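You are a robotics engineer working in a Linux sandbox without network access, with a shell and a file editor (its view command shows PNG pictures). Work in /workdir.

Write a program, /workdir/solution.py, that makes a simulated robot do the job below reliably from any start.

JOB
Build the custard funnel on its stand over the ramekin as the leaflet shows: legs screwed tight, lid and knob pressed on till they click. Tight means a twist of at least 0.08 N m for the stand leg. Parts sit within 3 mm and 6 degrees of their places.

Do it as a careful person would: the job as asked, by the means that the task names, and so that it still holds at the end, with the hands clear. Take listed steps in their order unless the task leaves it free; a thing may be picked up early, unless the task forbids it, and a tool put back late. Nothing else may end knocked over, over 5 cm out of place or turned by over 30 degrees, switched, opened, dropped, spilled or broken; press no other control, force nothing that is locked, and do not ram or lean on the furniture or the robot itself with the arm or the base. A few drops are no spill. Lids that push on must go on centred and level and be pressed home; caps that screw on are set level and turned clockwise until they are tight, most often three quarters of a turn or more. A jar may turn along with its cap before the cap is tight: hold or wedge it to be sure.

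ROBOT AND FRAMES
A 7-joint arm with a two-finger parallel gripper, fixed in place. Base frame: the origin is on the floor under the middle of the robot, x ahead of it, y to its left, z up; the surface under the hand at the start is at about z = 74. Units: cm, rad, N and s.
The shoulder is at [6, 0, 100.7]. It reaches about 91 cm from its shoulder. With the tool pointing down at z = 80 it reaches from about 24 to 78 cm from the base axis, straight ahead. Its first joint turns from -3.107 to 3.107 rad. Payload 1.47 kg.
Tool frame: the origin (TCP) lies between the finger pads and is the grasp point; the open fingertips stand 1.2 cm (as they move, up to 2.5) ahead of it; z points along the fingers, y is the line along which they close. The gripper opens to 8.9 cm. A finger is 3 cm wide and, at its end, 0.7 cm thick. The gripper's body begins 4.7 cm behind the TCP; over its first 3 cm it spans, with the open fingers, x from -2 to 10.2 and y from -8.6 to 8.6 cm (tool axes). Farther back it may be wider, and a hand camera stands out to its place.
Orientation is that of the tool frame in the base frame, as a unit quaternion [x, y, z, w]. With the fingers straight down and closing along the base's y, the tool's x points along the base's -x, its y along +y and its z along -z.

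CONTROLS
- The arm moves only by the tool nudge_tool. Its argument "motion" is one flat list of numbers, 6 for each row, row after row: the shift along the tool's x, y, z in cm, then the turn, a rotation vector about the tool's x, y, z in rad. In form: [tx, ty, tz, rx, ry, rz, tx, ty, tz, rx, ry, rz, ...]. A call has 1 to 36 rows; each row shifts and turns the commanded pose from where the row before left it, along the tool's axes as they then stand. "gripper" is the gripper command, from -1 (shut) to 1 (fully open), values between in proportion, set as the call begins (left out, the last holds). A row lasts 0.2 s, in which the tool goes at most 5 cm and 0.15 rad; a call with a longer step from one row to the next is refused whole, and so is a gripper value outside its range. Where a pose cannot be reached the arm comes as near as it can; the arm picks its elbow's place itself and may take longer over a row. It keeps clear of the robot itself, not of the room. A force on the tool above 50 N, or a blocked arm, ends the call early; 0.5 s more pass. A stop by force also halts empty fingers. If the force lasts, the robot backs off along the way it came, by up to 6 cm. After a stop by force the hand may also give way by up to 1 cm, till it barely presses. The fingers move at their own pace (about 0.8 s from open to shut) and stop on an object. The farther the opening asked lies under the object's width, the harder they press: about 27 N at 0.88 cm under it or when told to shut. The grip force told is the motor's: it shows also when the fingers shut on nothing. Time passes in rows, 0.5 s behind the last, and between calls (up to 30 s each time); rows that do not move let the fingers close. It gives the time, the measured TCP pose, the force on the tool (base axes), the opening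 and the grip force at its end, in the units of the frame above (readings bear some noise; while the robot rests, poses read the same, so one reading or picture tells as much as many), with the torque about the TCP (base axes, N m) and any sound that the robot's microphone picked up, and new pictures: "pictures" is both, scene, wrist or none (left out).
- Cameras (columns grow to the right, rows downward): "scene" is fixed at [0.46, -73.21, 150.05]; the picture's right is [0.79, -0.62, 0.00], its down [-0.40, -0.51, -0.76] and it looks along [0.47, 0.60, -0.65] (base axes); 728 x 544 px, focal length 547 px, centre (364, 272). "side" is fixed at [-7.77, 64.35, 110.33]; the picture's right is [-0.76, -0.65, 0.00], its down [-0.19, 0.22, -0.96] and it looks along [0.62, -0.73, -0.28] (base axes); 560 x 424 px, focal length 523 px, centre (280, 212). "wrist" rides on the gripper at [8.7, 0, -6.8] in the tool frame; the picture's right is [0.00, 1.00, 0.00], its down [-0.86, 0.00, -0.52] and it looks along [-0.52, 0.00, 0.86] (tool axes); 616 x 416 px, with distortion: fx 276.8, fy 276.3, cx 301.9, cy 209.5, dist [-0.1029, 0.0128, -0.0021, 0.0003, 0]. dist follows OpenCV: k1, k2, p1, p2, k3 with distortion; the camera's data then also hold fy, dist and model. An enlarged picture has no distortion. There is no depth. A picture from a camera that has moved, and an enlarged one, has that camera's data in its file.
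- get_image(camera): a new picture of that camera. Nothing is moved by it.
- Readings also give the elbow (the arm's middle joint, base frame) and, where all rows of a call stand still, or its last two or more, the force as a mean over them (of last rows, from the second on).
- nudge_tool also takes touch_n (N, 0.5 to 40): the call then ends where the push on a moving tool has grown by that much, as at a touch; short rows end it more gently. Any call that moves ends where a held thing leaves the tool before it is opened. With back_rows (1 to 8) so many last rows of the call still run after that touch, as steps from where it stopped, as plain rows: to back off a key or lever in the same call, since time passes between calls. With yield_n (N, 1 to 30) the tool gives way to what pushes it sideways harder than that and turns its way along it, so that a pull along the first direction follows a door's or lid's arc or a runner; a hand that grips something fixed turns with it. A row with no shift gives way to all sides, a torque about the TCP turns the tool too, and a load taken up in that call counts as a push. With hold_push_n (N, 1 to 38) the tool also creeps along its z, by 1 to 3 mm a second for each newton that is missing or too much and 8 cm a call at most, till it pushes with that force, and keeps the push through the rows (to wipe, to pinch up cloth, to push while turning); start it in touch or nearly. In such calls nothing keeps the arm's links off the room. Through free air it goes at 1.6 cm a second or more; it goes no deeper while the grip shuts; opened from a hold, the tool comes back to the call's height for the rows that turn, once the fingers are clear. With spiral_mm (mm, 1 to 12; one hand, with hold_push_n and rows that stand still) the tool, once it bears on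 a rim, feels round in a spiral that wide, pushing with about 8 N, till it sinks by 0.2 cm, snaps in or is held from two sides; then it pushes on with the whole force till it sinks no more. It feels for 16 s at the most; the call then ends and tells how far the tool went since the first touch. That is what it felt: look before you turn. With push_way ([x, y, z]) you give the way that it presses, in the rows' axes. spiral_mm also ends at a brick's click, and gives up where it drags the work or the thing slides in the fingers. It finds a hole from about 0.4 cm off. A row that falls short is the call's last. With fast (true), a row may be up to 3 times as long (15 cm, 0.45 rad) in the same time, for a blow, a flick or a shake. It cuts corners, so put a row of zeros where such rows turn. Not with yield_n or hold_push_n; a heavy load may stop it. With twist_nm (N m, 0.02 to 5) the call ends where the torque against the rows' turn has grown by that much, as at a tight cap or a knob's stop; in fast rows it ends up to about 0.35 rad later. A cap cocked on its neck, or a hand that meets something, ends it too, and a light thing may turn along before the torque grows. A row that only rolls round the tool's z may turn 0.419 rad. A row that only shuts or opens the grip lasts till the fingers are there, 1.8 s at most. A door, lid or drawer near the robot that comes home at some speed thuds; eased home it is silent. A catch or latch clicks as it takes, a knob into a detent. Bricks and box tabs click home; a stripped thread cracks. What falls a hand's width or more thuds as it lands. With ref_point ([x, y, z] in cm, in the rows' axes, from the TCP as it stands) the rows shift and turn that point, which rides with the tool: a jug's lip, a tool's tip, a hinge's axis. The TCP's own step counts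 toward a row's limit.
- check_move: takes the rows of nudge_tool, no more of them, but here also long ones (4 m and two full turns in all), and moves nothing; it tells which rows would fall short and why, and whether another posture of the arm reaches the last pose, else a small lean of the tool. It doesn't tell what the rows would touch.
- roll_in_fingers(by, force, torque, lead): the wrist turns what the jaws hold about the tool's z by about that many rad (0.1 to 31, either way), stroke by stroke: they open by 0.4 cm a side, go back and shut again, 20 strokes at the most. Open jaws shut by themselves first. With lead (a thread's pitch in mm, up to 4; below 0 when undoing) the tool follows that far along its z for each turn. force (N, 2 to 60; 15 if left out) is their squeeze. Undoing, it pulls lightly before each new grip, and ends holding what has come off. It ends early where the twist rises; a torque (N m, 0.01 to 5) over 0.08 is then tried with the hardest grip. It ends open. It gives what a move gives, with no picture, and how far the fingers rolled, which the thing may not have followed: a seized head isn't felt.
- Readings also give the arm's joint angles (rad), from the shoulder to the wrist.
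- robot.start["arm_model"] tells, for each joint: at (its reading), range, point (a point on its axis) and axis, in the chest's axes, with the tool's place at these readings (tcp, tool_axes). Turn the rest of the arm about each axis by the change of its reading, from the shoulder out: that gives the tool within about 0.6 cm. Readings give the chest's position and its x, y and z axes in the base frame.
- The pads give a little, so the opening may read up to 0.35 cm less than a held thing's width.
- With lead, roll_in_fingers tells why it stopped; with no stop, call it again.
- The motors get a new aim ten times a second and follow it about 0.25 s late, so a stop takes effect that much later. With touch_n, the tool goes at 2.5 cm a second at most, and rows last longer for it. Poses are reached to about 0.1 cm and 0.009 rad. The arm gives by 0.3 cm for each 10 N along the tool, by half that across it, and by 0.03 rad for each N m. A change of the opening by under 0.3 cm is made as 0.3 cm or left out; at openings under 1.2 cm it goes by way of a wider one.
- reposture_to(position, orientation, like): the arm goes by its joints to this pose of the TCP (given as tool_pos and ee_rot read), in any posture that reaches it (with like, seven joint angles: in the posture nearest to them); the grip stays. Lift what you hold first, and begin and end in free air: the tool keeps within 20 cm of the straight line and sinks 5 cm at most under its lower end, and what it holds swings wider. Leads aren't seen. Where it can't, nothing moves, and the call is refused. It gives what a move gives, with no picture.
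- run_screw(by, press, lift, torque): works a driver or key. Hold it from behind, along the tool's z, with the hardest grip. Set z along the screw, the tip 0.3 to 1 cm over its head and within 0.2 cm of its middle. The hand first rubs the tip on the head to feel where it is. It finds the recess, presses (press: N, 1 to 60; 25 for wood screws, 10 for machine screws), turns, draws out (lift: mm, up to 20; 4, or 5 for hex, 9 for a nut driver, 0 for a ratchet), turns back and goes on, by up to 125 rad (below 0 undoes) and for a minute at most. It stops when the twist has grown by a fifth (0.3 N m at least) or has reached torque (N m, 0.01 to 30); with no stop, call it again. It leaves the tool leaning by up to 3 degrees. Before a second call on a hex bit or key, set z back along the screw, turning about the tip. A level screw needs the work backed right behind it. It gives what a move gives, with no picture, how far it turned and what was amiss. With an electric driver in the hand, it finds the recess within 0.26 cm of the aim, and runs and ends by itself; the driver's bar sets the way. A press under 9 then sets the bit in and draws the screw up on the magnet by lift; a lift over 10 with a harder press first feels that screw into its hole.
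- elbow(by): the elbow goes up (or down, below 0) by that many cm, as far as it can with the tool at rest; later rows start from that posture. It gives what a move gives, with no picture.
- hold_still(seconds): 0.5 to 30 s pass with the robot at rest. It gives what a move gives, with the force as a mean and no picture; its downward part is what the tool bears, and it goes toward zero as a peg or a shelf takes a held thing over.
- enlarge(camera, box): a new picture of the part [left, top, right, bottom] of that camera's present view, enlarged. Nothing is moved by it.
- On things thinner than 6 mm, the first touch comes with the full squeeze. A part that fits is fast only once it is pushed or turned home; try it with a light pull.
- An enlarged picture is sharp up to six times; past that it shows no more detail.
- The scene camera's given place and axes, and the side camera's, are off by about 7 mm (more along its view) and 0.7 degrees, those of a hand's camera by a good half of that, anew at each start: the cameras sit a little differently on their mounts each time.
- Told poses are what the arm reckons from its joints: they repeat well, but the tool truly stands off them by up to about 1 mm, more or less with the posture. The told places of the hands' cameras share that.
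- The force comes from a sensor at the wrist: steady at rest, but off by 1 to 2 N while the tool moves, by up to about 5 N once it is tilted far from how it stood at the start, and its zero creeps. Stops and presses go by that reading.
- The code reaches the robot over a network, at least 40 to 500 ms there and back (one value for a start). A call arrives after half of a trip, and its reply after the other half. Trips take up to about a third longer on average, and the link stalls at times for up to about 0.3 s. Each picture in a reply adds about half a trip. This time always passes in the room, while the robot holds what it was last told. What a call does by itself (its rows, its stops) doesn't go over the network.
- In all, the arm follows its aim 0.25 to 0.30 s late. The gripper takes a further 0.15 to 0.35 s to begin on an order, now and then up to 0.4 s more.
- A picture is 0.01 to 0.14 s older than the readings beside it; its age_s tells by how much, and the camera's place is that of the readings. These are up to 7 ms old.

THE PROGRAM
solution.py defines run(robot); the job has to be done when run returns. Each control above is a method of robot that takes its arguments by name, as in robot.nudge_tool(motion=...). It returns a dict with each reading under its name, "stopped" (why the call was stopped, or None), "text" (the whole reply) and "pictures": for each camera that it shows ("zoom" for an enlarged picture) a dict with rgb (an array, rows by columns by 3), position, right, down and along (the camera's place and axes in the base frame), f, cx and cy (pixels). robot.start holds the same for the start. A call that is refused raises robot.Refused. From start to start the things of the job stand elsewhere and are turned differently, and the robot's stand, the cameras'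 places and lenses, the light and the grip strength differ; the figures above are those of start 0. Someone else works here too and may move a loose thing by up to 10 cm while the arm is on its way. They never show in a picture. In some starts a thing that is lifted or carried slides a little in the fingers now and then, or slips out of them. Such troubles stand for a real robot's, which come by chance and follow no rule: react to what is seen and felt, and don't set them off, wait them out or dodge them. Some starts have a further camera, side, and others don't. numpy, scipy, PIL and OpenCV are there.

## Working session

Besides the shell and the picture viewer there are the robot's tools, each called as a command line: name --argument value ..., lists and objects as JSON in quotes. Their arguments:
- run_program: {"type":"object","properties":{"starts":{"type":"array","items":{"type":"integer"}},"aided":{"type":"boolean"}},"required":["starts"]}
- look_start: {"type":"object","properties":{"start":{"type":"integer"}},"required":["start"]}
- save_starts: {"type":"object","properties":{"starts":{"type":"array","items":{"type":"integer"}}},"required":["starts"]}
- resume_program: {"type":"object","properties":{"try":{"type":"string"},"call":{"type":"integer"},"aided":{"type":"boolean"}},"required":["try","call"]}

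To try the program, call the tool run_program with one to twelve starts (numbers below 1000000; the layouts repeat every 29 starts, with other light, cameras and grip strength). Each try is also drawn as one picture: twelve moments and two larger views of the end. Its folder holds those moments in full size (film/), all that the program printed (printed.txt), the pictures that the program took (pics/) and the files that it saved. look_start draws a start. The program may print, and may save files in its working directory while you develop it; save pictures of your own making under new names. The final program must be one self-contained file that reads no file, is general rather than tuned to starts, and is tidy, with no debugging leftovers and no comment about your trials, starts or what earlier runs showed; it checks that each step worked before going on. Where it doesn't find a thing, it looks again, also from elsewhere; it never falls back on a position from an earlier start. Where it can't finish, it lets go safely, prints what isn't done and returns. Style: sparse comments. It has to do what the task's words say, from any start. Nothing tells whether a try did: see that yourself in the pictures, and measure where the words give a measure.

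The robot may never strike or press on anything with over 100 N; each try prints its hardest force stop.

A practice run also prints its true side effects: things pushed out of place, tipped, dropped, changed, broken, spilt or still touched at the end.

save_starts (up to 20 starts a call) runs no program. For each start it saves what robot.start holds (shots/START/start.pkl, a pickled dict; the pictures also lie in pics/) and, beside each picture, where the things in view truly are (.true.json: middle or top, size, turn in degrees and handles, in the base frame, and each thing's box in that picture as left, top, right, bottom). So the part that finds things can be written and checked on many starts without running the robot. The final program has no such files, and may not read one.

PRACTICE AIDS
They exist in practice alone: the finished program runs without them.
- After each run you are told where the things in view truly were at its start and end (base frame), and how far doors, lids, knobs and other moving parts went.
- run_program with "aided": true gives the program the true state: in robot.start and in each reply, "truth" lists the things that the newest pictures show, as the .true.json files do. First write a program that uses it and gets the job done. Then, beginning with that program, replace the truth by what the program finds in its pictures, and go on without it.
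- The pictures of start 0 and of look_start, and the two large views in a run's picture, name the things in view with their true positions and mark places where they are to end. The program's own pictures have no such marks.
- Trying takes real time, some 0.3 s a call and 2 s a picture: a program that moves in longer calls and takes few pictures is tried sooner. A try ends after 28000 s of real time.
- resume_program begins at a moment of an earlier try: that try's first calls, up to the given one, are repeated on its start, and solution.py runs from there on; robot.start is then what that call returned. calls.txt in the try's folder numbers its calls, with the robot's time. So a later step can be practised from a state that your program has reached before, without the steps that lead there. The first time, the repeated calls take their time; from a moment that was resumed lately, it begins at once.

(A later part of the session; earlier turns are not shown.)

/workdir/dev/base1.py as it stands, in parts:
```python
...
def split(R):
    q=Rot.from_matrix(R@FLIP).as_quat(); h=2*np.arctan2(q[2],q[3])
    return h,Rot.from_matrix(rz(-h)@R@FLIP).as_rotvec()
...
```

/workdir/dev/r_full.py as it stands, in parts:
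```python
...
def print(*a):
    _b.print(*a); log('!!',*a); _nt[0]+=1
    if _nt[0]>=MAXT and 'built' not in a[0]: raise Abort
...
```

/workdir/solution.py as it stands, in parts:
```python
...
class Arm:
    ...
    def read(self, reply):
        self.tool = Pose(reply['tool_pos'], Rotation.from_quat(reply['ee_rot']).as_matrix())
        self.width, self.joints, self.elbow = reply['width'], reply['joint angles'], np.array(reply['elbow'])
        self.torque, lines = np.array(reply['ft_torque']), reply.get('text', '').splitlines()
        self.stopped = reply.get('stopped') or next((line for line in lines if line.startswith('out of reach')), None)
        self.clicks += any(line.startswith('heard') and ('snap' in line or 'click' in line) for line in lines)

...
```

run_program --starts '[424,425,426,427,428,429,430,431,432,433,434,435]'

```text
start 424: the program ran to its end; ended at 1130 s after 459 calls; force stops 0; side effects: none; picture: runs/044_start424/film.png
truly, at the start (base frame, cm): stand foot middle [46.2, 32.8, 75.1], turned -164.0 degrees; orange ramekin middle [19.2, 30.7, 77.3], turned 160.0 degrees; stand ring middle [16.1, 51.4, 76.3], turned -45.0 degrees; steel funnel middle [31.5, 45.3, 80.8], turned -45.0 degrees; plunger middle [63.6, 22.8, 82.4], turned -46.0 degrees; strainer disc middle [47.4, 2.1, 76.6], turned -121.0 degrees; coil spring middle [59.7, 9.2, 76.5], turned -159.0 degrees; spring collar middle [72.6, 13.4, 76.1], turned -46.0 degrees; finger bar middle [65.0, 9.0, 76.2], turned -46.0 degrees; stand leg middle [22.5, 64.9, 82.7], turned -45.0 degrees; stand leg middle [26.7, 60.7, 82.7], turned -45.0 degrees; stand leg middle [31.0, 56.4, 82.7], turned -45.0 degrees; funnel lid middle [60.9, -9.0, 76.1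], turned -83.0 degrees; plunger knob middle [72.5, 25.6, 75.5], turned -45.0 degrees; funnel valve board middle [62.9, 6.9, 75.6], turned -46.0 degrees
truly, at the end (base frame, cm): stand foot middle [46.2, 32.8, 75.1], turned -164.0 degrees; orange ramekin middle [46.2, 32.9, 77.6], turned 116.0 degrees; stand ring middle [46.8, 33.5, 89.8], turned -44.0 degrees; steel funnel middle [46.1, 32.8, 86.6], turned -65.0 degrees; plunger middle [46.1, 32.8, 88.6], turned -43.0 degrees; strainer disc middle [46.1, 32.8, 90.0], turned -77.0 degrees; coil spring middle [46.1, 32.8, 89.6], turned -138.0 degrees; spring collar middle [46.1, 32.8, 91.6], turned -35.0 degrees; finger bar middle [46.1, 32.8, 94.4], turned -44.0 degrees; stand leg middle [48.0, 26.5, 83.1], turned 34.0 degrees; stand leg middle [39.8, 34.4, 83.1], turned 92.0 degrees; stand leg middle [50.8, 37.6, 83.1], turned 108.0 degrees; funnel lid middle [46.1, 32.8, 92.7], turned -36.0 degrees; plunger knob middle [46.1, 32.7, 96.4], turned -19.0 degrees; funnel leaflet middle [60.5, 54.7, 87.3], turned -44.0 degrees; funnel stand board middle [22.5, 48.7, 76.7], turned -45.0 degrees
The funnel is built.

start 425: the program ran to its end; ended at 1063 s after 485 calls; force stops 0; side effects: none; picture: runs/044_start425/film.png
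truly, at the start (base frame, cm): stand foot middle [57.0, 30.8, 75.1], turned -47.0 degrees; orange ramekin middle [32.0, 29.0, 77.3], turned -148.0 degrees; stand ring middle [24.8, 46.5, 76.3], turned -42.0 degrees; steel funnel middle [40.6, 41.3, 80.8], turned -42.0 degrees; plunger middle [73.2, 19.5, 82.4], turned -46.0 degrees; strainer disc middle [58.0, 1.7, 76.6], turned -124.0 degrees; coil spring middle [74.6, 12.9, 76.5], turned 15.0 degrees; spring collar middle [82.2, 10.2, 76.1], turned -46.0 degrees; finger bar middle [74.7, 5.7, 76.2], turned -46.0 degrees; stand leg middle [30.4, 60.3, 82.7], turned -42.0 degrees; stand leg middle [34.9, 56.4, 82.7], turned -42.0 degrees; stand leg middle [39.4, 52.4, 82.7], turned -42.0 degrees; funnel lid middle [74.6, -9.0, 76.1], turned -100.0 degrees; plunger knob middle [68.2, 5.6, 76.4], turned -104.0 degrees; funnel valve board middle [72.6, 3.6, 75.6], turned -46.0 degrees
truly, at the end (base frame, cm): stand foot middle [56.9, 30.7, 75.1], turned -47.0 degrees; orange ramekin middle [56.8, 30.7, 77.6], turned 166.0 degrees; stand ring middle [57.6, 31.4, 89.8], turned -46.0 degrees; steel funnel middle [56.8, 30.8, 86.6], turned -50.0 degrees; plunger middle [56.7, 30.7, 88.6], turned -27.0 degrees; strainer disc middle [56.8, 30.8, 90.0], turned -81.0 degrees; coil spring middle [56.7, 30.7, 89.6], turned 63.0 degrees; spring collar middle [56.7, 30.7, 91.6], turned -24.0 degrees; finger bar middle [56.8, 30.8, 94.4], turned -48.0 degrees; stand leg middle [58.4, 24.3, 83.1], turned 79.0 degrees; stand leg middle [50.5, 32.6, 83.1], turned 82.0 degrees; stand leg middle [61.7, 35.2, 83.1], turned 81.0 degrees; funnel lid middle [56.8, 30.8, 92.7], turned -39.0 degrees; plunger knob middle [56.7, 30.7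, 96.4], turned -83.0 degrees; funnel stand board middle [31.4, 44.1, 76.7], turned -42.0 degrees; funnel leaflet middle [80.4, 42.5, 87.3], turned -40.0 degrees
lid: the way was cut short: stopped in row 7: the held thing left the tool; the commanded pose is now the measured one
The funnel is built.

start 426: the program ran to its end; ended at 936 s after 448 calls; force stops 0; side effects: none; picture: runs/044_start426/film.png
truly, at the start (base frame, cm): stand foot middle [46.5, 40.2, 75.1], turned 100.0 degrees; orange ramekin middle [21.0, 36.3, 77.3], turned -140.0 degrees; stand ring middle [16.1, 58.5, 76.3], turned -45.0 degrees; steel funnel middle [31.5, 52.3, 80.8], turned -45.0 degrees; plunger middle [63.2, 31.3, 82.4], turned -46.0 degrees; strainer disc middle [49.1, 13.2, 76.6], turned 19.0 degrees; coil spring middle [75.5, 11.5, 76.5], turned -95.0 degrees; spring collar middle [72.2, 21.9, 76.1], turned -46.0 degrees; finger bar middle [64.7, 17.5, 76.2], turned -46.0 degrees; stand leg middle [22.5, 72.0, 82.7], turned -45.0 degrees; stand leg middle [26.7, 67.7, 82.7], turned -45.0 degrees; stand leg middle [31.0, 63.5, 82.7], turned -45.0 degrees; funnel lid middle [57.0, -0.1, 76.1], turned 91.0 degrees; plunger knob middle [67.3, 7.5, 76.4], turned -95.0 degrees; funnel valve board middle [62.5, 15.4, 75.6], turned -46.0 degrees; funnel leaflet middle [70.2, 48.6, 87.3], turned -44.0 degrees
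truly, at the end (base frame, cm): stand foot middle [46.5, 40.2, 75.1], turned 101.0 degrees; orange ramekin middle [46.4, 40.2, 77.6], turned -161.0 degrees; stand ring middle [46.8, 41.1, 89.8], turned -19.0 degrees; steel funnel middle [46.5, 40.2, 86.6], turned -63.0 degrees; plunger middle [46.5, 40.2, 88.6], turned -18.0 degrees; strainer disc middle [46.5, 40.1, 90.0], turned 69.0 degrees; spring collar middle [46.6, 40.1, 91.6], turned -9.0 degrees; finger bar middle [46.5, 40.2, 94.4], turned -20.0 degrees; stand leg middle [50.8, 35.2, 83.1], turned 30.0 degrees; stand leg middle [40.0, 39.0, 83.1], turned 115.0 degrees; stand leg middle [48.7, 46.4, 83.1], turned 110.0 degrees; funnel lid middle [46.5, 40.2, 92.7], turned 141.0 degrees; plunger knob middle [46.6, 40.2, 96.4], turned -50.0 degrees; funnel leaflet middle [70.2, 48.6, 87.3], turned -44.0 degrees; funnel valve board middle [62.5, 15.4, 75.6], turned -46.0 degrees
The funnel is built.

start 427: the program ran to its end; ended at 1005 s after 486 calls; force stops 0; side effects: none; picture: runs/044_start427/film.png
truly, at the start (base frame, cm): stand foot middle [39.0, 33.1, 75.1], turned 80.0 degrees; orange ramekin middle [16.9, 38.1, 77.3], turned -45.0 degrees; stand ring middle [11.2, 54.3, 76.3], turned -45.0 degrees; steel funnel middle [26.6, 48.2, 80.8], turned -45.0 degrees; plunger middle [59.6, 27.8, 82.4], turned -45.0 degrees; strainer disc middle [41.2, 9.5, 76.6], turned 84.0 degrees; coil spring middle [71.7, 4.2, 76.5], turned -59.0 degrees; spring collar middle [68.8, 18.6, 76.1], turned -45.0 degrees; finger bar middle [61.4, 14.0, 76.2], turned -45.0 degrees; stand leg middle [17.6, 67.8, 82.7], turned -45.0 degrees; stand leg middle [21.8, 63.6, 82.7], turned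 -45.0 degrees; stand leg middle [26.0, 59.3, 82.7], turned -45.0 degrees; funnel lid middle [58.4, 3.8, 76.1], turned 53.0 degrees; plunger knob middle [79.0, 26.8, 75.2], turned -44.0 degrees; funnel valve board middle [59.3, 11.9, 75.6], turned -45.0 degrees
truly, at the end (base frame, cm): stand foot middle [39.0, 33.0, 75.1], turned 80.0 degrees; orange ramekin middle [38.9, 33.0, 77.6], turned -88.0 degrees; stand ring middle [39.6, 33.8, 89.8], turned -40.0 degrees; steel funnel middle [39.0, 33.0, 86.6], turned -65.0 degrees; plunger middle [39.0, 33.0, 88.6], turned -19.0 degrees; strainer disc middle [39.0, 33.0, 90.0], turned 108.0 degrees; coil spring middle [39.0, 33.0, 89.6], turned -15.0 degrees; spring collar middle [39.0, 33.0, 91.6], turned -15.0 degrees; finger bar middle [39.0, 33.0, 94.4], turned -41.0 degrees; stand leg middle [41.3, 26.8, 83.1], turned 27.0 degrees; stand leg middle [32.5, 34.2, 83.1], turned 50.0 degrees; stand leg middle [43.2, 38.1, 83.1], turned 112.0 degrees; funnel lid middle [39.0, 33.0, 92.7], turned 73.0 degrees; plunger knob middle [39.0, 33.0, 96.4], turned -55.0 degrees; funnel valve board middle [59.3, 11.9, 75.6], turned -45.0 degrees
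The funnel is built.

start 428: the program ran to its end; ended at 1095 s after 449 calls; force stops 0; side effects: none; picture: runs/044_start428/film.png
truly, at the start (base frame, cm): stand foot middle [38.7, -20.8, 75.1], turned -7.0 degrees; orange ramekin middle [25.1, -3.4, 77.3], turned 20.0 degrees; stand ring middle [38.2, 15.0, 76.3], turned -91.0 degrees; steel funnel middle [44.4, -0.4, 80.8], turned -91.0 degrees; plunger middle [51.0, -35.6, 82.4], turned -90.0 degrees; strainer disc middle [27.1, -40.6, 76.6], turned 19.0 degrees; coil spring middle [31.3, -61.4, 76.5], turned 45.0 degrees; spring collar middle [51.0, -48.6, 76.1], turned -90.0 degrees; finger bar middle [42.5, -46.6, 76.2], turned -90.0 degrees; stand leg middle [52.3, 19.7, 82.7], turned -91.0 degrees; stand leg middle [52.2, 13.7, 82.7], turned -91.0 degrees; stand leg middle [52.1, 7.7, 82.7], turned -91.0 degrees; funnel lid middle [49.1, -57.7, 76.1], turned -103.0 degrees; plunger knob middle [59.8, -47.5, 75.5], turned 31.0 degrees; funnel valve board middle [39.5, -46.6, 75.6], turned -90.0 degrees
truly, at the end (base frame, cm): stand foot middle [38.6, -20.8, 75.1], turned -8.0 degrees; orange ramekin middle [38.6, -20.7, 77.6], turned -9.0 degrees; stand ring middle [39.5, -21.4, 89.8], turned -128.0 degrees; steel funnel middle [38.7, -20.7, 86.6], turned -144.0 degrees; plunger middle [38.7, -20.7, 88.6], turned -98.0 degrees; strainer disc middle [38.7, -20.7, 90.0], turned 35.0 degrees; coil spring middle [38.7, -20.8, 89.6], turned 93.0 degrees; spring collar middle [38.7, -20.8, 91.6], turned -43.0 degrees; finger bar middle [38.7, -20.8, 94.4], turned 53.0 degrees; stand leg middle [43.9, -24.8, 83.1], turned 29.0 degrees; stand leg middle [32.5, -23.3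, 83.1], turned 22.0 degrees; stand leg middle [39.5, -14.2, 83.1], turned 26.0 degrees; funnel lid middle [38.7, -20.7, 92.7], turned -82.0 degrees; plunger knob middle [38.7, -20.8, 96.4], turned 47.0 degrees; funnel valve board middle [39.5, -46.6, 75.6], turned -90.0 degrees
The funnel is built.

start 429: the program ran to its end; ended at 1098 s after 460 calls; force stops 0; side effects: none; picture: runs/044_start429/film.png
truly, at the start (base frame, cm): stand foot middle [42.1, 30.2, 75.1], turned 121.0 degrees; orange ramekin middle [17.6, 34.2, 77.3], turned 145.0 degrees; stand ring middle [16.1, 51.4, 76.3], turned -45.0 degrees; steel funnel middle [31.5, 45.3, 80.8], turned -45.0 degrees; plunger middle [62.0, 25.3, 82.4], turned -42.0 degrees; strainer disc middle [46.2, 3.9, 76.6], turned 137.0 degrees; coil spring middle [76.9, 6.9, 76.5], turned 132.0 degrees; spring collar middle [71.6, 16.6, 76.1], turned -42.0 degrees; finger bar middle [64.4, 11.6, 76.2], turned -42.0 degrees; stand leg middle [22.5, 64.9, 82.7], turned -45.0 degrees; stand leg middle [26.7, 60.7, 82.7], turned -45.0 degrees; stand leg middle [31.0, 56.4, 82.7], turned -45.0 degrees; funnel lid middle [67.4, -3.4, 76.1], turned -169.0 degrees; plunger knob middle [58.5, 4.9, 76.4], turned 173.0 degrees; funnel stand board middle [22.5, 48.6, 76.7], turned -45.0 degrees; funnel leaflet middle [59.7, 54.9, 87.3], turned -42.0 degrees
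truly, at the end (base frame, cm): stand foot middle [41.9, 30.3, 75.1], turned 121.0 degrees; orange ramekin middle [41.9, 30.4, 77.6], turned 96.0 degrees; stand ring middle [42.8, 29.9, 89.8], turned -119.0 degrees; steel funnel middle [41.9, 30.4, 86.6], turned -71.0 degrees; plunger middle [41.9, 30.4, 88.6], turned -25.0 degrees; strainer disc middle [41.9, 30.4, 90.0], turned -178.0 degrees; coil spring middle [42.0, 30.4, 89.6], turned 176.0 degrees; spring collar middle [41.9, 30.4, 91.6], turned -7.0 degrees; finger bar middle [41.9, 30.4, 94.4], turned 120.0 degrees; stand leg middle [47.7, 27.1, 83.1], turned 23.0 degrees; stand leg middle [36.3, 26.9, 83.1], turned 107.0 degrees; stand leg middle [41.8, 36.9, 83.1], turned 91.0 degrees; funnel lid middle [41.9, 30.4, 92.7], turned -115.0 degrees; plunger knob middle [41.8, 30.4, 96.4], turned -147.0 degrees; funnel leaflet middle [59.7, 54.9, 87.3], turned -42.0 degrees; funnel valve board middle [62.4, 9.4, 75.6], turned -42.0 degrees
The funnel is built.

start 430: the program ran to its end; ended at 1244 s after 512 calls; force stops 0; side effects: none; picture: runs/044_start430/film.png
truly, at the start (base frame, cm): stand foot middle [47.9, 26.5, 75.1], turned 117.0 degrees; orange ramekin middle [25.1, 31.7, 77.3], turned -21.0 degrees; stand ring middle [23.3, 52.7, 76.3], turned -47.0 degrees; steel funnel middle [38.6, 46.0, 80.8], turned -47.0 degrees; plunger middle [70.2, 24.3, 82.4], turned -45.0 degrees; strainer disc middle [59.3, 12.9, 76.6], turned 143.0 degrees; coil spring middle [56.8, -3.5, 74.6], turned -48.0 degrees; spring collar middle [79.4, 15.1, 76.1], turned -45.0 degrees; finger bar middle [72.0, 10.5, 76.2], turned -45.0 degrees; stand leg middle [30.1, 66.0, 82.7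], turned -47.0 degrees; stand leg middle [34.2, 61.6, 82.7], turned -47.0 degrees; stand leg middle [38.4, 57.2, 82.7], turned -47.0 degrees; funnel lid middle [67.5, -8.0, 76.1], turned 73.0 degrees; plunger knob middle [88.8, -4.3, 75.2], turned 67.0 degrees
truly, at the end (base frame, cm): stand foot middle [47.9, 26.5, 75.1], turned 116.0 degrees; orange ramekin middle [47.9, 26.5, 77.6], turned -47.0 degrees; stand ring middle [48.8, 26.0, 89.8], turned -124.0 degrees; steel funnel middle [48.0, 26.5, 86.6], turned -75.0 degrees; plunger middle [48.0, 26.5, 88.6], turned -29.0 degrees; strainer disc middle [48.0, 26.5, 90.0], turned 133.0 degrees; coil spring middle [48.0, 26.4, 89.6], turned -107.0 degrees; spring collar middle [48.0, 26.4, 91.6], turned -15.0 degrees; finger bar middle [48.0, 26.5, 94.4], turned 117.0 degrees; stand leg middle [53.4, 22.9, 83.1], turned 88.0 degrees; stand leg middle [42.0, 23.6, 83.1], turned 86.0 degrees; stand leg middle [48.3, 33.1, 83.1], turned 87.0 degrees; funnel lid middle [48.0, 26.5, 92.7], turned 109.0 degrees; plunger knob middle [48.0, 26.4, 96.4], turned -171.0 degrees; funnel leaflet middle [76.6, 42.8, 87.3], turned -46.0 degrees; funnel stand board middle [29.6, 49.7, 76.7], turned -47.0 degrees
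knob: it needs another grip
The funnel is built.

start 431: the program ran to its end; ended at 1108 s after 468 calls; force stops 0; side effects: none; picture: runs/044_start431/film.png
truly, at the start (base frame, cm): stand foot middle [34.3, -14.8, 75.1], turned 179.0 degrees; orange ramekin middle [28.4, 5.0, 77.3], turned 3.0 degrees; stand ring middle [36.3, 18.7, 76.3], turned -86.0 degrees; steel funnel middle [43.8, 3.9, 80.8], turned -86.0 degrees; plunger middle [50.3, -31.3, 82.4], turned -89.0 degrees; strainer disc middle [36.9, -31.5, 76.6], turned -133.0 degrees; coil spring middle [59.0, -49.7, 75.6], turned 75.0 degrees; spring collar middle [50.6, -44.3, 76.1], turned -89.0 degrees; finger bar middle [42.1, -42.5, 76.2], turned -89.0 degrees; stand leg middle [50.1, 24.6, 82.7], turned -86.0 degrees; stand leg middle [50.4, 18.6, 82.7], turned -86.0 degrees; stand leg middle [50.8, 12.6, 82.7], turned -86.0 degrees; funnel lid middle [29.3, -57.0, 76.1], turned 154.0 degrees; plunger knob middle [40.7, -50.5, 76.4], turned -116.0 degrees; funnel stand board middle [39.3, 12.4, 76.7], turned -86.0 degrees; funnel leaflet middle [73.6, -11.9, 87.3], turned -82.0 degrees
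truly, at the end (base frame, cm): stand foot middle [34.4, -14.8, 75.1], turned 180.0 degrees; orange ramekin middle [34.4, -14.7, 77.6], turned -42.0 degrees; stand ring middle [34.4, -15.7, 89.8], turned 180.0 degrees; steel funnel middle [34.5, -14.7, 86.6], turned -128.0 degrees; plunger middle [34.5, -14.7, 88.6], turned -84.0 degrees; strainer disc middle [34.5, -14.7, 90.0], turned -104.0 degrees; coil spring middle [34.4, -14.6, 89.6], turned 68.0 degrees; spring collar middle [34.5, -14.6, 91.6], turned -85.0 degrees; finger bar middle [34.5, -14.7, 94.4], turned -60.0 degrees; stand leg middle [34.3, -21.4, 83.1], turned 14.0 degrees; stand leg middle [28.7, -11.4, 83.1], turned 30.0 degrees; stand leg middle [40.1, -11.5, 83.1], turned 46.0 degrees; funnel lid middle [34.5, -14.7, 92.7], turned -179.0 degrees; plunger knob middle [34.5, -14.7, 96.4], turned -97.0 degrees
The funnel is built.

start 432: the program ran to its end; ended at 1000 s after 456 calls; force stops 0; side effects: none; picture: runs/044_start432/film.png
truly, at the start (base frame, cm): stand foot middle [46.0, -18.9, 75.1], turned -24.0 degrees; orange ramekin middle [35.4, 0.2, 77.3], turned 2.0 degrees; stand ring middle [43.3, 16.5, 76.3], turned -89.0 degrees; steel funnel middle [50.1, 1.4, 80.8], turned -89.0 degrees; plunger middle [56.8, -37.5, 82.4], turned -90.0 degrees; strainer disc middle [37.6, -39.5, 76.6], turned 129.0 degrees; coil spring middle [45.4, -49.6, 76.5], turned 14.0 degrees; spring collar middle [56.8, -50.5, 76.1], turned -90.0 degrees; finger bar middle [48.3, -48.5, 76.2], turned -90.0 degrees; stand leg middle [57.2, 21.8, 82.7], turned -89.0 degrees; stand leg middle [57.3, 15.8, 82.7], turned -89.0 degrees; stand leg middle [57.4, 9.8, 82.7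], turned -89.0 degrees; funnel lid middle [30.2, -53.5, 76.1], turned -1.0 degrees; plunger knob middle [65.2, -50.5, 75.5], turned -58.0 degrees; funnel valve board middle [45.3, -48.5, 75.6], turned -90.0 degrees; funnel leaflet middle [78.5, -18.9, 87.3], turned -95.0 degrees
truly, at the end (base frame, cm): stand foot middle [45.6, -19.0, 75.1], turned -27.0 degrees; orange ramekin middle [45.5, -19.0, 77.6], turned -5.0 degrees; stand ring middle [46.0, -18.1, 89.8], turned -27.0 degrees; steel funnel middle [45.6, -19.0, 86.6], turned -72.0 degrees; plunger middle [45.6, -19.0, 88.6], turned -95.0 degrees; strainer disc middle [45.6, -19.0, 90.0], turned 149.0 degrees; coil spring middle [45.5, -19.0, 89.6], turned 172.0 degrees; spring collar middle [45.5, -19.0, 91.6], turned -83.0 degrees; finger bar middle [45.6, -19.0, 94.4], turned -86.0 degrees; stand leg middle [49.2, -24.5, 83.1], turned 29.0 degrees; stand leg middle [39.0, -19.4, 83.1], turned 11.0 degrees; stand leg middle [48.5, -13.1, 83.1], turned 34.0 degrees; funnel lid middle [45.6, -19.0, 92.7], turned 20.0 degrees; plunger knob middle [45.6, -19.0, 96.4], turned -84.0 degrees
The funnel is built.

start 433: the program ran to its end; ended at 1155 s after 543 calls; force stops 0; side effects: none; picture: runs/044_start433/film.png
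truly, at the start (base frame, cm): stand foot middle [48.3, 34.7, 75.1], turned -64.0 degrees; orange ramekin middle [26.0, 35.7, 77.3], turned -128.0 degrees; stand ring middle [19.7, 53.5, 76.3], turned -45.0 degrees; steel funnel middle [35.2, 47.3, 80.8], turned -45.0 degrees; plunger middle [67.4, 26.5, 82.4], turned -47.0 degrees; strainer disc middle [46.3, 10.8, 76.6], turned -64.0 degrees; coil spring middle [75.0, 7.7, 76.5], turned 78.0 degrees; spring collar middle [76.3, 17.0, 76.1], turned -47.0 degrees; finger bar middle [68.7, 12.7, 76.2], turned -47.0 degrees; stand leg middle [26.2, 67.0, 82.7], turned -45.0 degrees; stand leg middle [30.4, 62.7, 82.7], turned -45.0 degrees; stand leg middle [34.6, 58.5, 82.7], turned -45.0 degrees; funnel lid middle [87.7, 15.2, 75.8], turned 94.0 degrees; plunger knob middle [78.8, 27.1, 75.5], turned -97.0 degrees; funnel valve board middle [66.5, 10.7, 75.6], turned -47.0 degrees
truly, at the end (base frame, cm): stand foot middle [48.2, 34.6, 75.1], turned -64.0 degrees; orange ramekin middle [48.2, 34.7, 77.6], turned -126.0 degrees; stand ring middle [48.2, 33.7, 89.8], turned 176.0 degrees; steel funnel middle [48.2, 34.6, 86.6], turned -90.0 degrees; plunger middle [48.2, 34.7, 88.6], turned -23.0 degrees; strainer disc middle [48.2, 34.6, 90.0], turned -17.0 degrees; coil spring middle [48.3, 34.7, 89.6], turned 112.0 degrees; spring collar middle [48.2, 34.8, 91.6], turned -9.0 degrees; finger bar middle [48.2, 34.7, 94.4], turned 115.0 degrees; stand leg middle [47.8, 28.0, 83.1], turned 95.0 degrees; stand leg middle [42.8, 38.3, 83.1], turned 109.0 degrees; stand leg middle [54.2, 37.5, 83.1], turned 92.0 degrees; funnel lid middle [48.2, 34.6, 92.7], turned 109.0 degrees; plunger knob middle [48.2, 34.7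, 96.4], turned 44.0 degrees; funnel leaflet middle [62.5, 56.1, 87.3], turned -44.0 degrees; funnel valve board middle [66.5, 10.7, 75.6], turned -47.0 degrees
ring: it does not go down
knob: it did not come up: stopped in row 15: the held thing left the tool; the commanded pose is now the measured one
The funnel is built.

start 434: the program ran to its end; ended at 1613 s after 825 calls; force stops 0; side effects: funnel knob on the floor; picture: runs/044_start434/film.png
truly, at the start (base frame, cm): stand foot middle [43.7, -16.2, 75.1], turned -79.0 degrees; orange ramekin middle [30.4, 2.5, 77.3], turned -39.0 degrees; stand ring middle [37.9, 19.2, 76.3], turned -93.0 degrees; steel funnel middle [43.7, 3.6, 80.8], turned -93.0 degrees; plunger middle [51.4, -32.4, 82.4], turned -90.0 degrees; strainer disc middle [33.7, -32.7, 76.6], turned -56.0 degrees; coil spring middle [39.4, -54.8, 76.5], turned -1.0 degrees; spring collar middle [51.3, -45.4, 76.1], turned -90.0 degrees; finger bar middle [42.8, -43.3, 76.2], turned -90.0 degrees; stand leg middle [52.2, 23.5, 82.7], turned -93.0 degrees; stand leg middle [51.9, 17.6, 82.7], turned -93.0 degrees; stand leg middle [51.6, 11.6, 82.7], turned -93.0 degrees; funnel lid middle [26.0, -50.1, 76.1], turned -14.0 degrees; plunger knob middle [54.0, -58.0, 76.4], turned -67.0 degrees; funnel leaflet middle [70.6, -27.2, 87.3], turned -99.0 degrees; funnel stand board middle [40.2, 12.6, 76.7], turned -93.0 degrees
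truly, at the end (base frame, cm): stand foot middle [43.6, -16.1, 75.1], turned -79.0 degrees; orange ramekin middle [43.7, -16.1, 77.6], turned -95.0 degrees; stand ring middle [44.5, -15.9, 89.8], turned -79.0 degrees; steel funnel middle [43.5, -16.2, 86.6], turned -148.0 degrees; plunger middle [43.6, -16.1, 88.6], turned -76.0 degrees; strainer disc middle [43.5, -16.2, 90.0], turned -25.0 degrees; coil spring middle [43.5, -16.1, 89.6], turned 64.0 degrees; spring collar middle [43.5, -16.1, 91.6], turned -71.0 degrees; finger bar middle [43.6, -16.1, 94.4], turned -80.0 degrees; stand leg middle [41.4, -22.3, 83.1], turned 22.0 degrees; stand leg middle [39.3, -11.1, 83.1], turned 45.0 degrees; stand leg middle [50.1, -14.9, 83.1], turned 34.0 degrees; funnel lid middle [43.5, -16.2, 92.7], turned 24.0 degrees; plunger knob middle [-31.1, -58.6, 1.2], turned 127.0 degrees; funnel leaflet middle [70.6, -27.2, 87.3], turned -99.0 degrees; funnel valve board middle [39.8, -43.3, 75.6], turned -90.0 degrees
ring: the way was cut short: stopped in row 8: the held thing left the tool; the commanded pose is now the measured one
knob: the way was cut short: stopped in row 18: the held thing left the tool; the commanded pose is now the measured one
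knob: it is not to be seen
knob: it is not to be seen
knob: it is not to be seen
knob: it is not to be seen
knob: it is not to be seen
knob: it is not to be seen
knob: it is not to be seen
knob: it is not to be seen
knob: it is not to be seen
Stopped: the knob could not be fitted. Not fitted: knob

start 435: the program ran to its end; ended at 947 s after 451 calls; force stops 0; side effects: none; picture: runs/044_start435/film.png
truly, at the start (base frame, cm): stand foot middle [47.8, -10.4, 75.1], turned -81.0 degrees; orange ramekin middle [36.6, 9.4, 77.3], turned 161.0 degrees; stand ring middle [42.3, 26.3, 76.3], turned -87.0 degrees; steel funnel middle [49.6, 11.3, 80.8], turned -87.0 degrees; plunger middle [56.8, -27.5, 82.4], turned -90.0 degrees; strainer disc middle [30.6, -27.1, 76.6], turned 51.0 degrees; coil spring middle [51.9, -48.8, 76.5], turned 110.0 degrees; spring collar middle [56.8, -40.5, 76.1], turned -90.0 degrees; finger bar middle [48.3, -38.5, 76.2], turned -90.0 degrees; stand leg middle [56.1, 31.9, 82.7], turned -87.0 degrees; stand leg middle [56.4, 25.9, 82.7], turned -87.0 degrees; stand leg middle [56.7, 19.9, 82.7], turned -87.0 degrees; funnel lid middle [44.3, -53.8, 76.1], turned 7.0 degrees; plunger knob middle [41.1, -35.0, 76.4], turned -78.0 degrees; funnel leaflet middle [76.5, -15.4, 87.3], turned -97.0 degrees; funnel stand board middle [45.2, 19.9, 76.7], turned -87.0 degrees
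truly, at the end (base frame, cm): stand foot middle [47.8, -10.4, 75.1], turned -81.0 degrees; orange ramekin middle [47.8, -10.3, 77.6], turned 102.0 degrees; stand ring middle [48.7, -10.3, 89.8], turned -81.0 degrees; steel funnel middle [47.9, -10.5, 86.6], turned -149.0 degrees; plunger middle [47.9, -10.5, 88.6], turned -56.0 degrees; strainer disc middle [47.8, -10.5, 90.0], turned 84.0 degrees; coil spring middle [47.9, -10.5, 89.6], turned 146.0 degrees; spring collar middle [47.9, -10.4, 91.6], turned -60.0 degrees; finger bar middle [47.9, -10.5, 94.4], turned -82.0 degrees; stand leg middle [45.4, -16.6, 83.1], turned 25.0 degrees; stand leg middle [43.7, -5.3, 83.1], turned 44.0 degrees; stand leg middle [54.3, -9.4, 83.1], turned 43.0 degrees; funnel lid middle [47.9, -10.5, 92.7], turned 58.0 degrees; plunger knob middle [47.9, -10.4, 96.4], turned -57.0 degrees; funnel valve board middle [45.3, -38.5, 75.6], turned -90.0 degrees; funnel leaflet middle [76.5, -15.4, 87.3], turned -97.0 degrees
The funnel is built.
```

View /workdir/runs/044_start434/film.png

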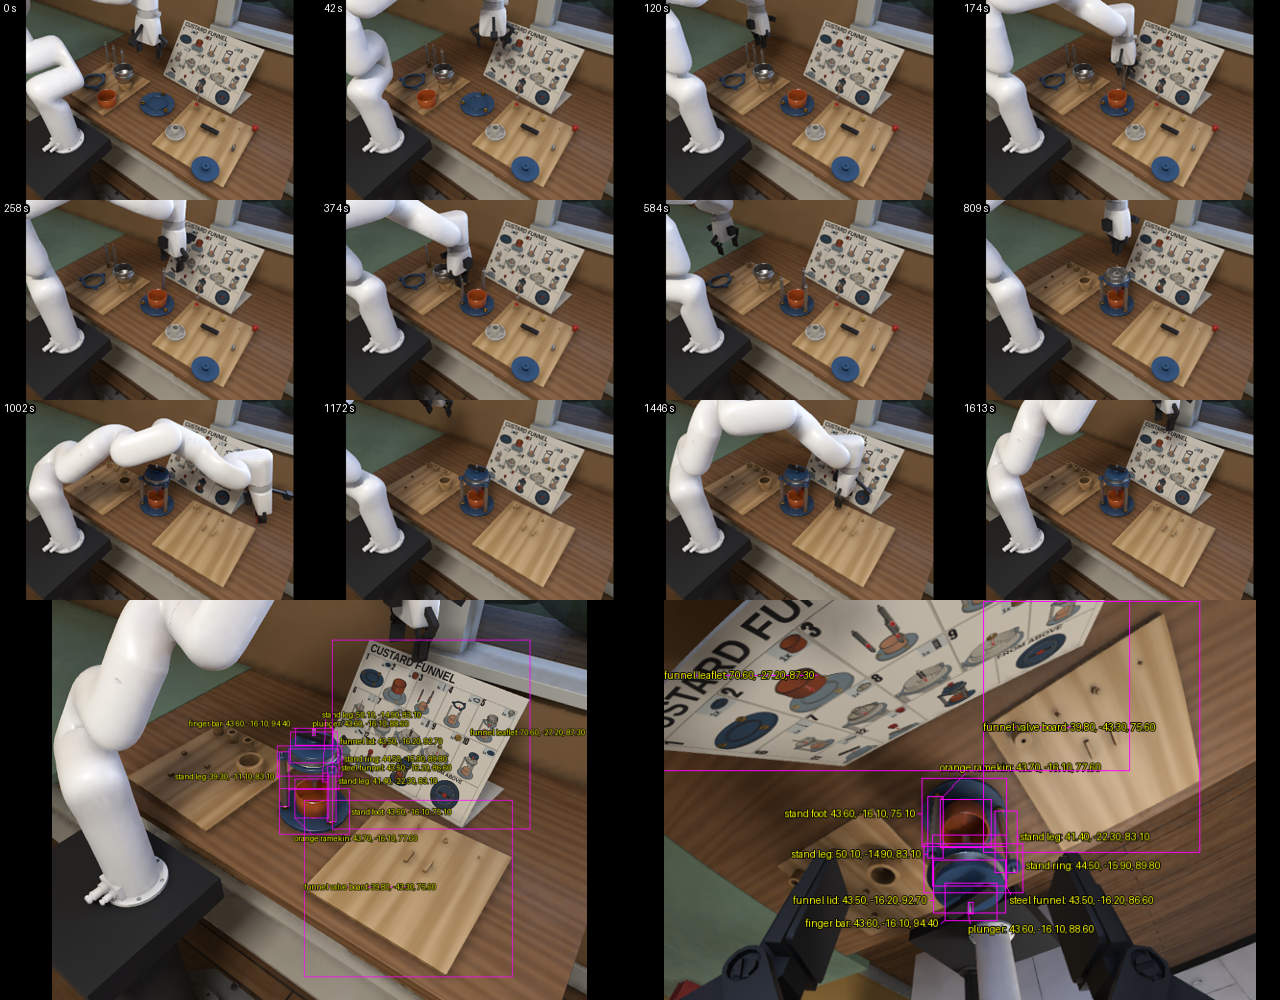

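```bash
cd /workdir; cp solution.py solution_044.bak && rm -rf /tmp/src_044 && cp -r src /tmp/src_044; OMP_NUM_THREADS=1 python3 - <<'EOF'
exec(open('dev/load.py').read())
fs=sorted(glob.glob('runs/044_start434/pics/*.png'),key=lambda f:int(os.path.basename(f).split('_')[0]))
for f in fs:
    n=int(os.path.basename(f).split('_')[0])
    if 475<=n<=530: print(os.path.basename(f),json.load(open(f[:-4]+'.json'))['position'],end=' | ')
EOF
```

```text
479_zoom.png [45.09, -22.62, 108.68] | 481_zoom.png [49.41, -12.62, 108.65] | 483_zoom.png [59.93, -55.73, 93.21] | 485_zoom.png [50.93, -62.58, 90.24] | 487_zoom.png [57.39, -63.37, 91.03] | 497_zoom.png [61.49, -22.84, 102.09] | 499_zoom.png [50.88, -36.79, 96.7] | 501_wrist.png [51.27, -40.06, 103.64] | 503_wrist.png [62.03, -22.48, 103.63] | 505_wrist.png [56.73, 11.26, 118.75] | 507_wrist.png [56.85, -10.5, 118.77] | 509_wrist.png [48.46, -29.42, 118.87] | 511_wrist.png [33.0, -44.26, 118.95] | 513_zoom.png [52.17, -42.46, 89.59] | 515_zoom.png [63.54, -43.5, 104.46] | 517_zoom.png [62.85, -45.09, 103.6] | 519_zoom.png [51.95, -43.94, 88.57] | 521_zoom.png [52.56, -40.84, 88.73] | 523_zoom.png [64.0, -41.88, 106.17] | 527_wrist.png [27.24, -34.86, 118.9] | 529_wrist.png [39.58, -23.23, 118.9] | 
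```

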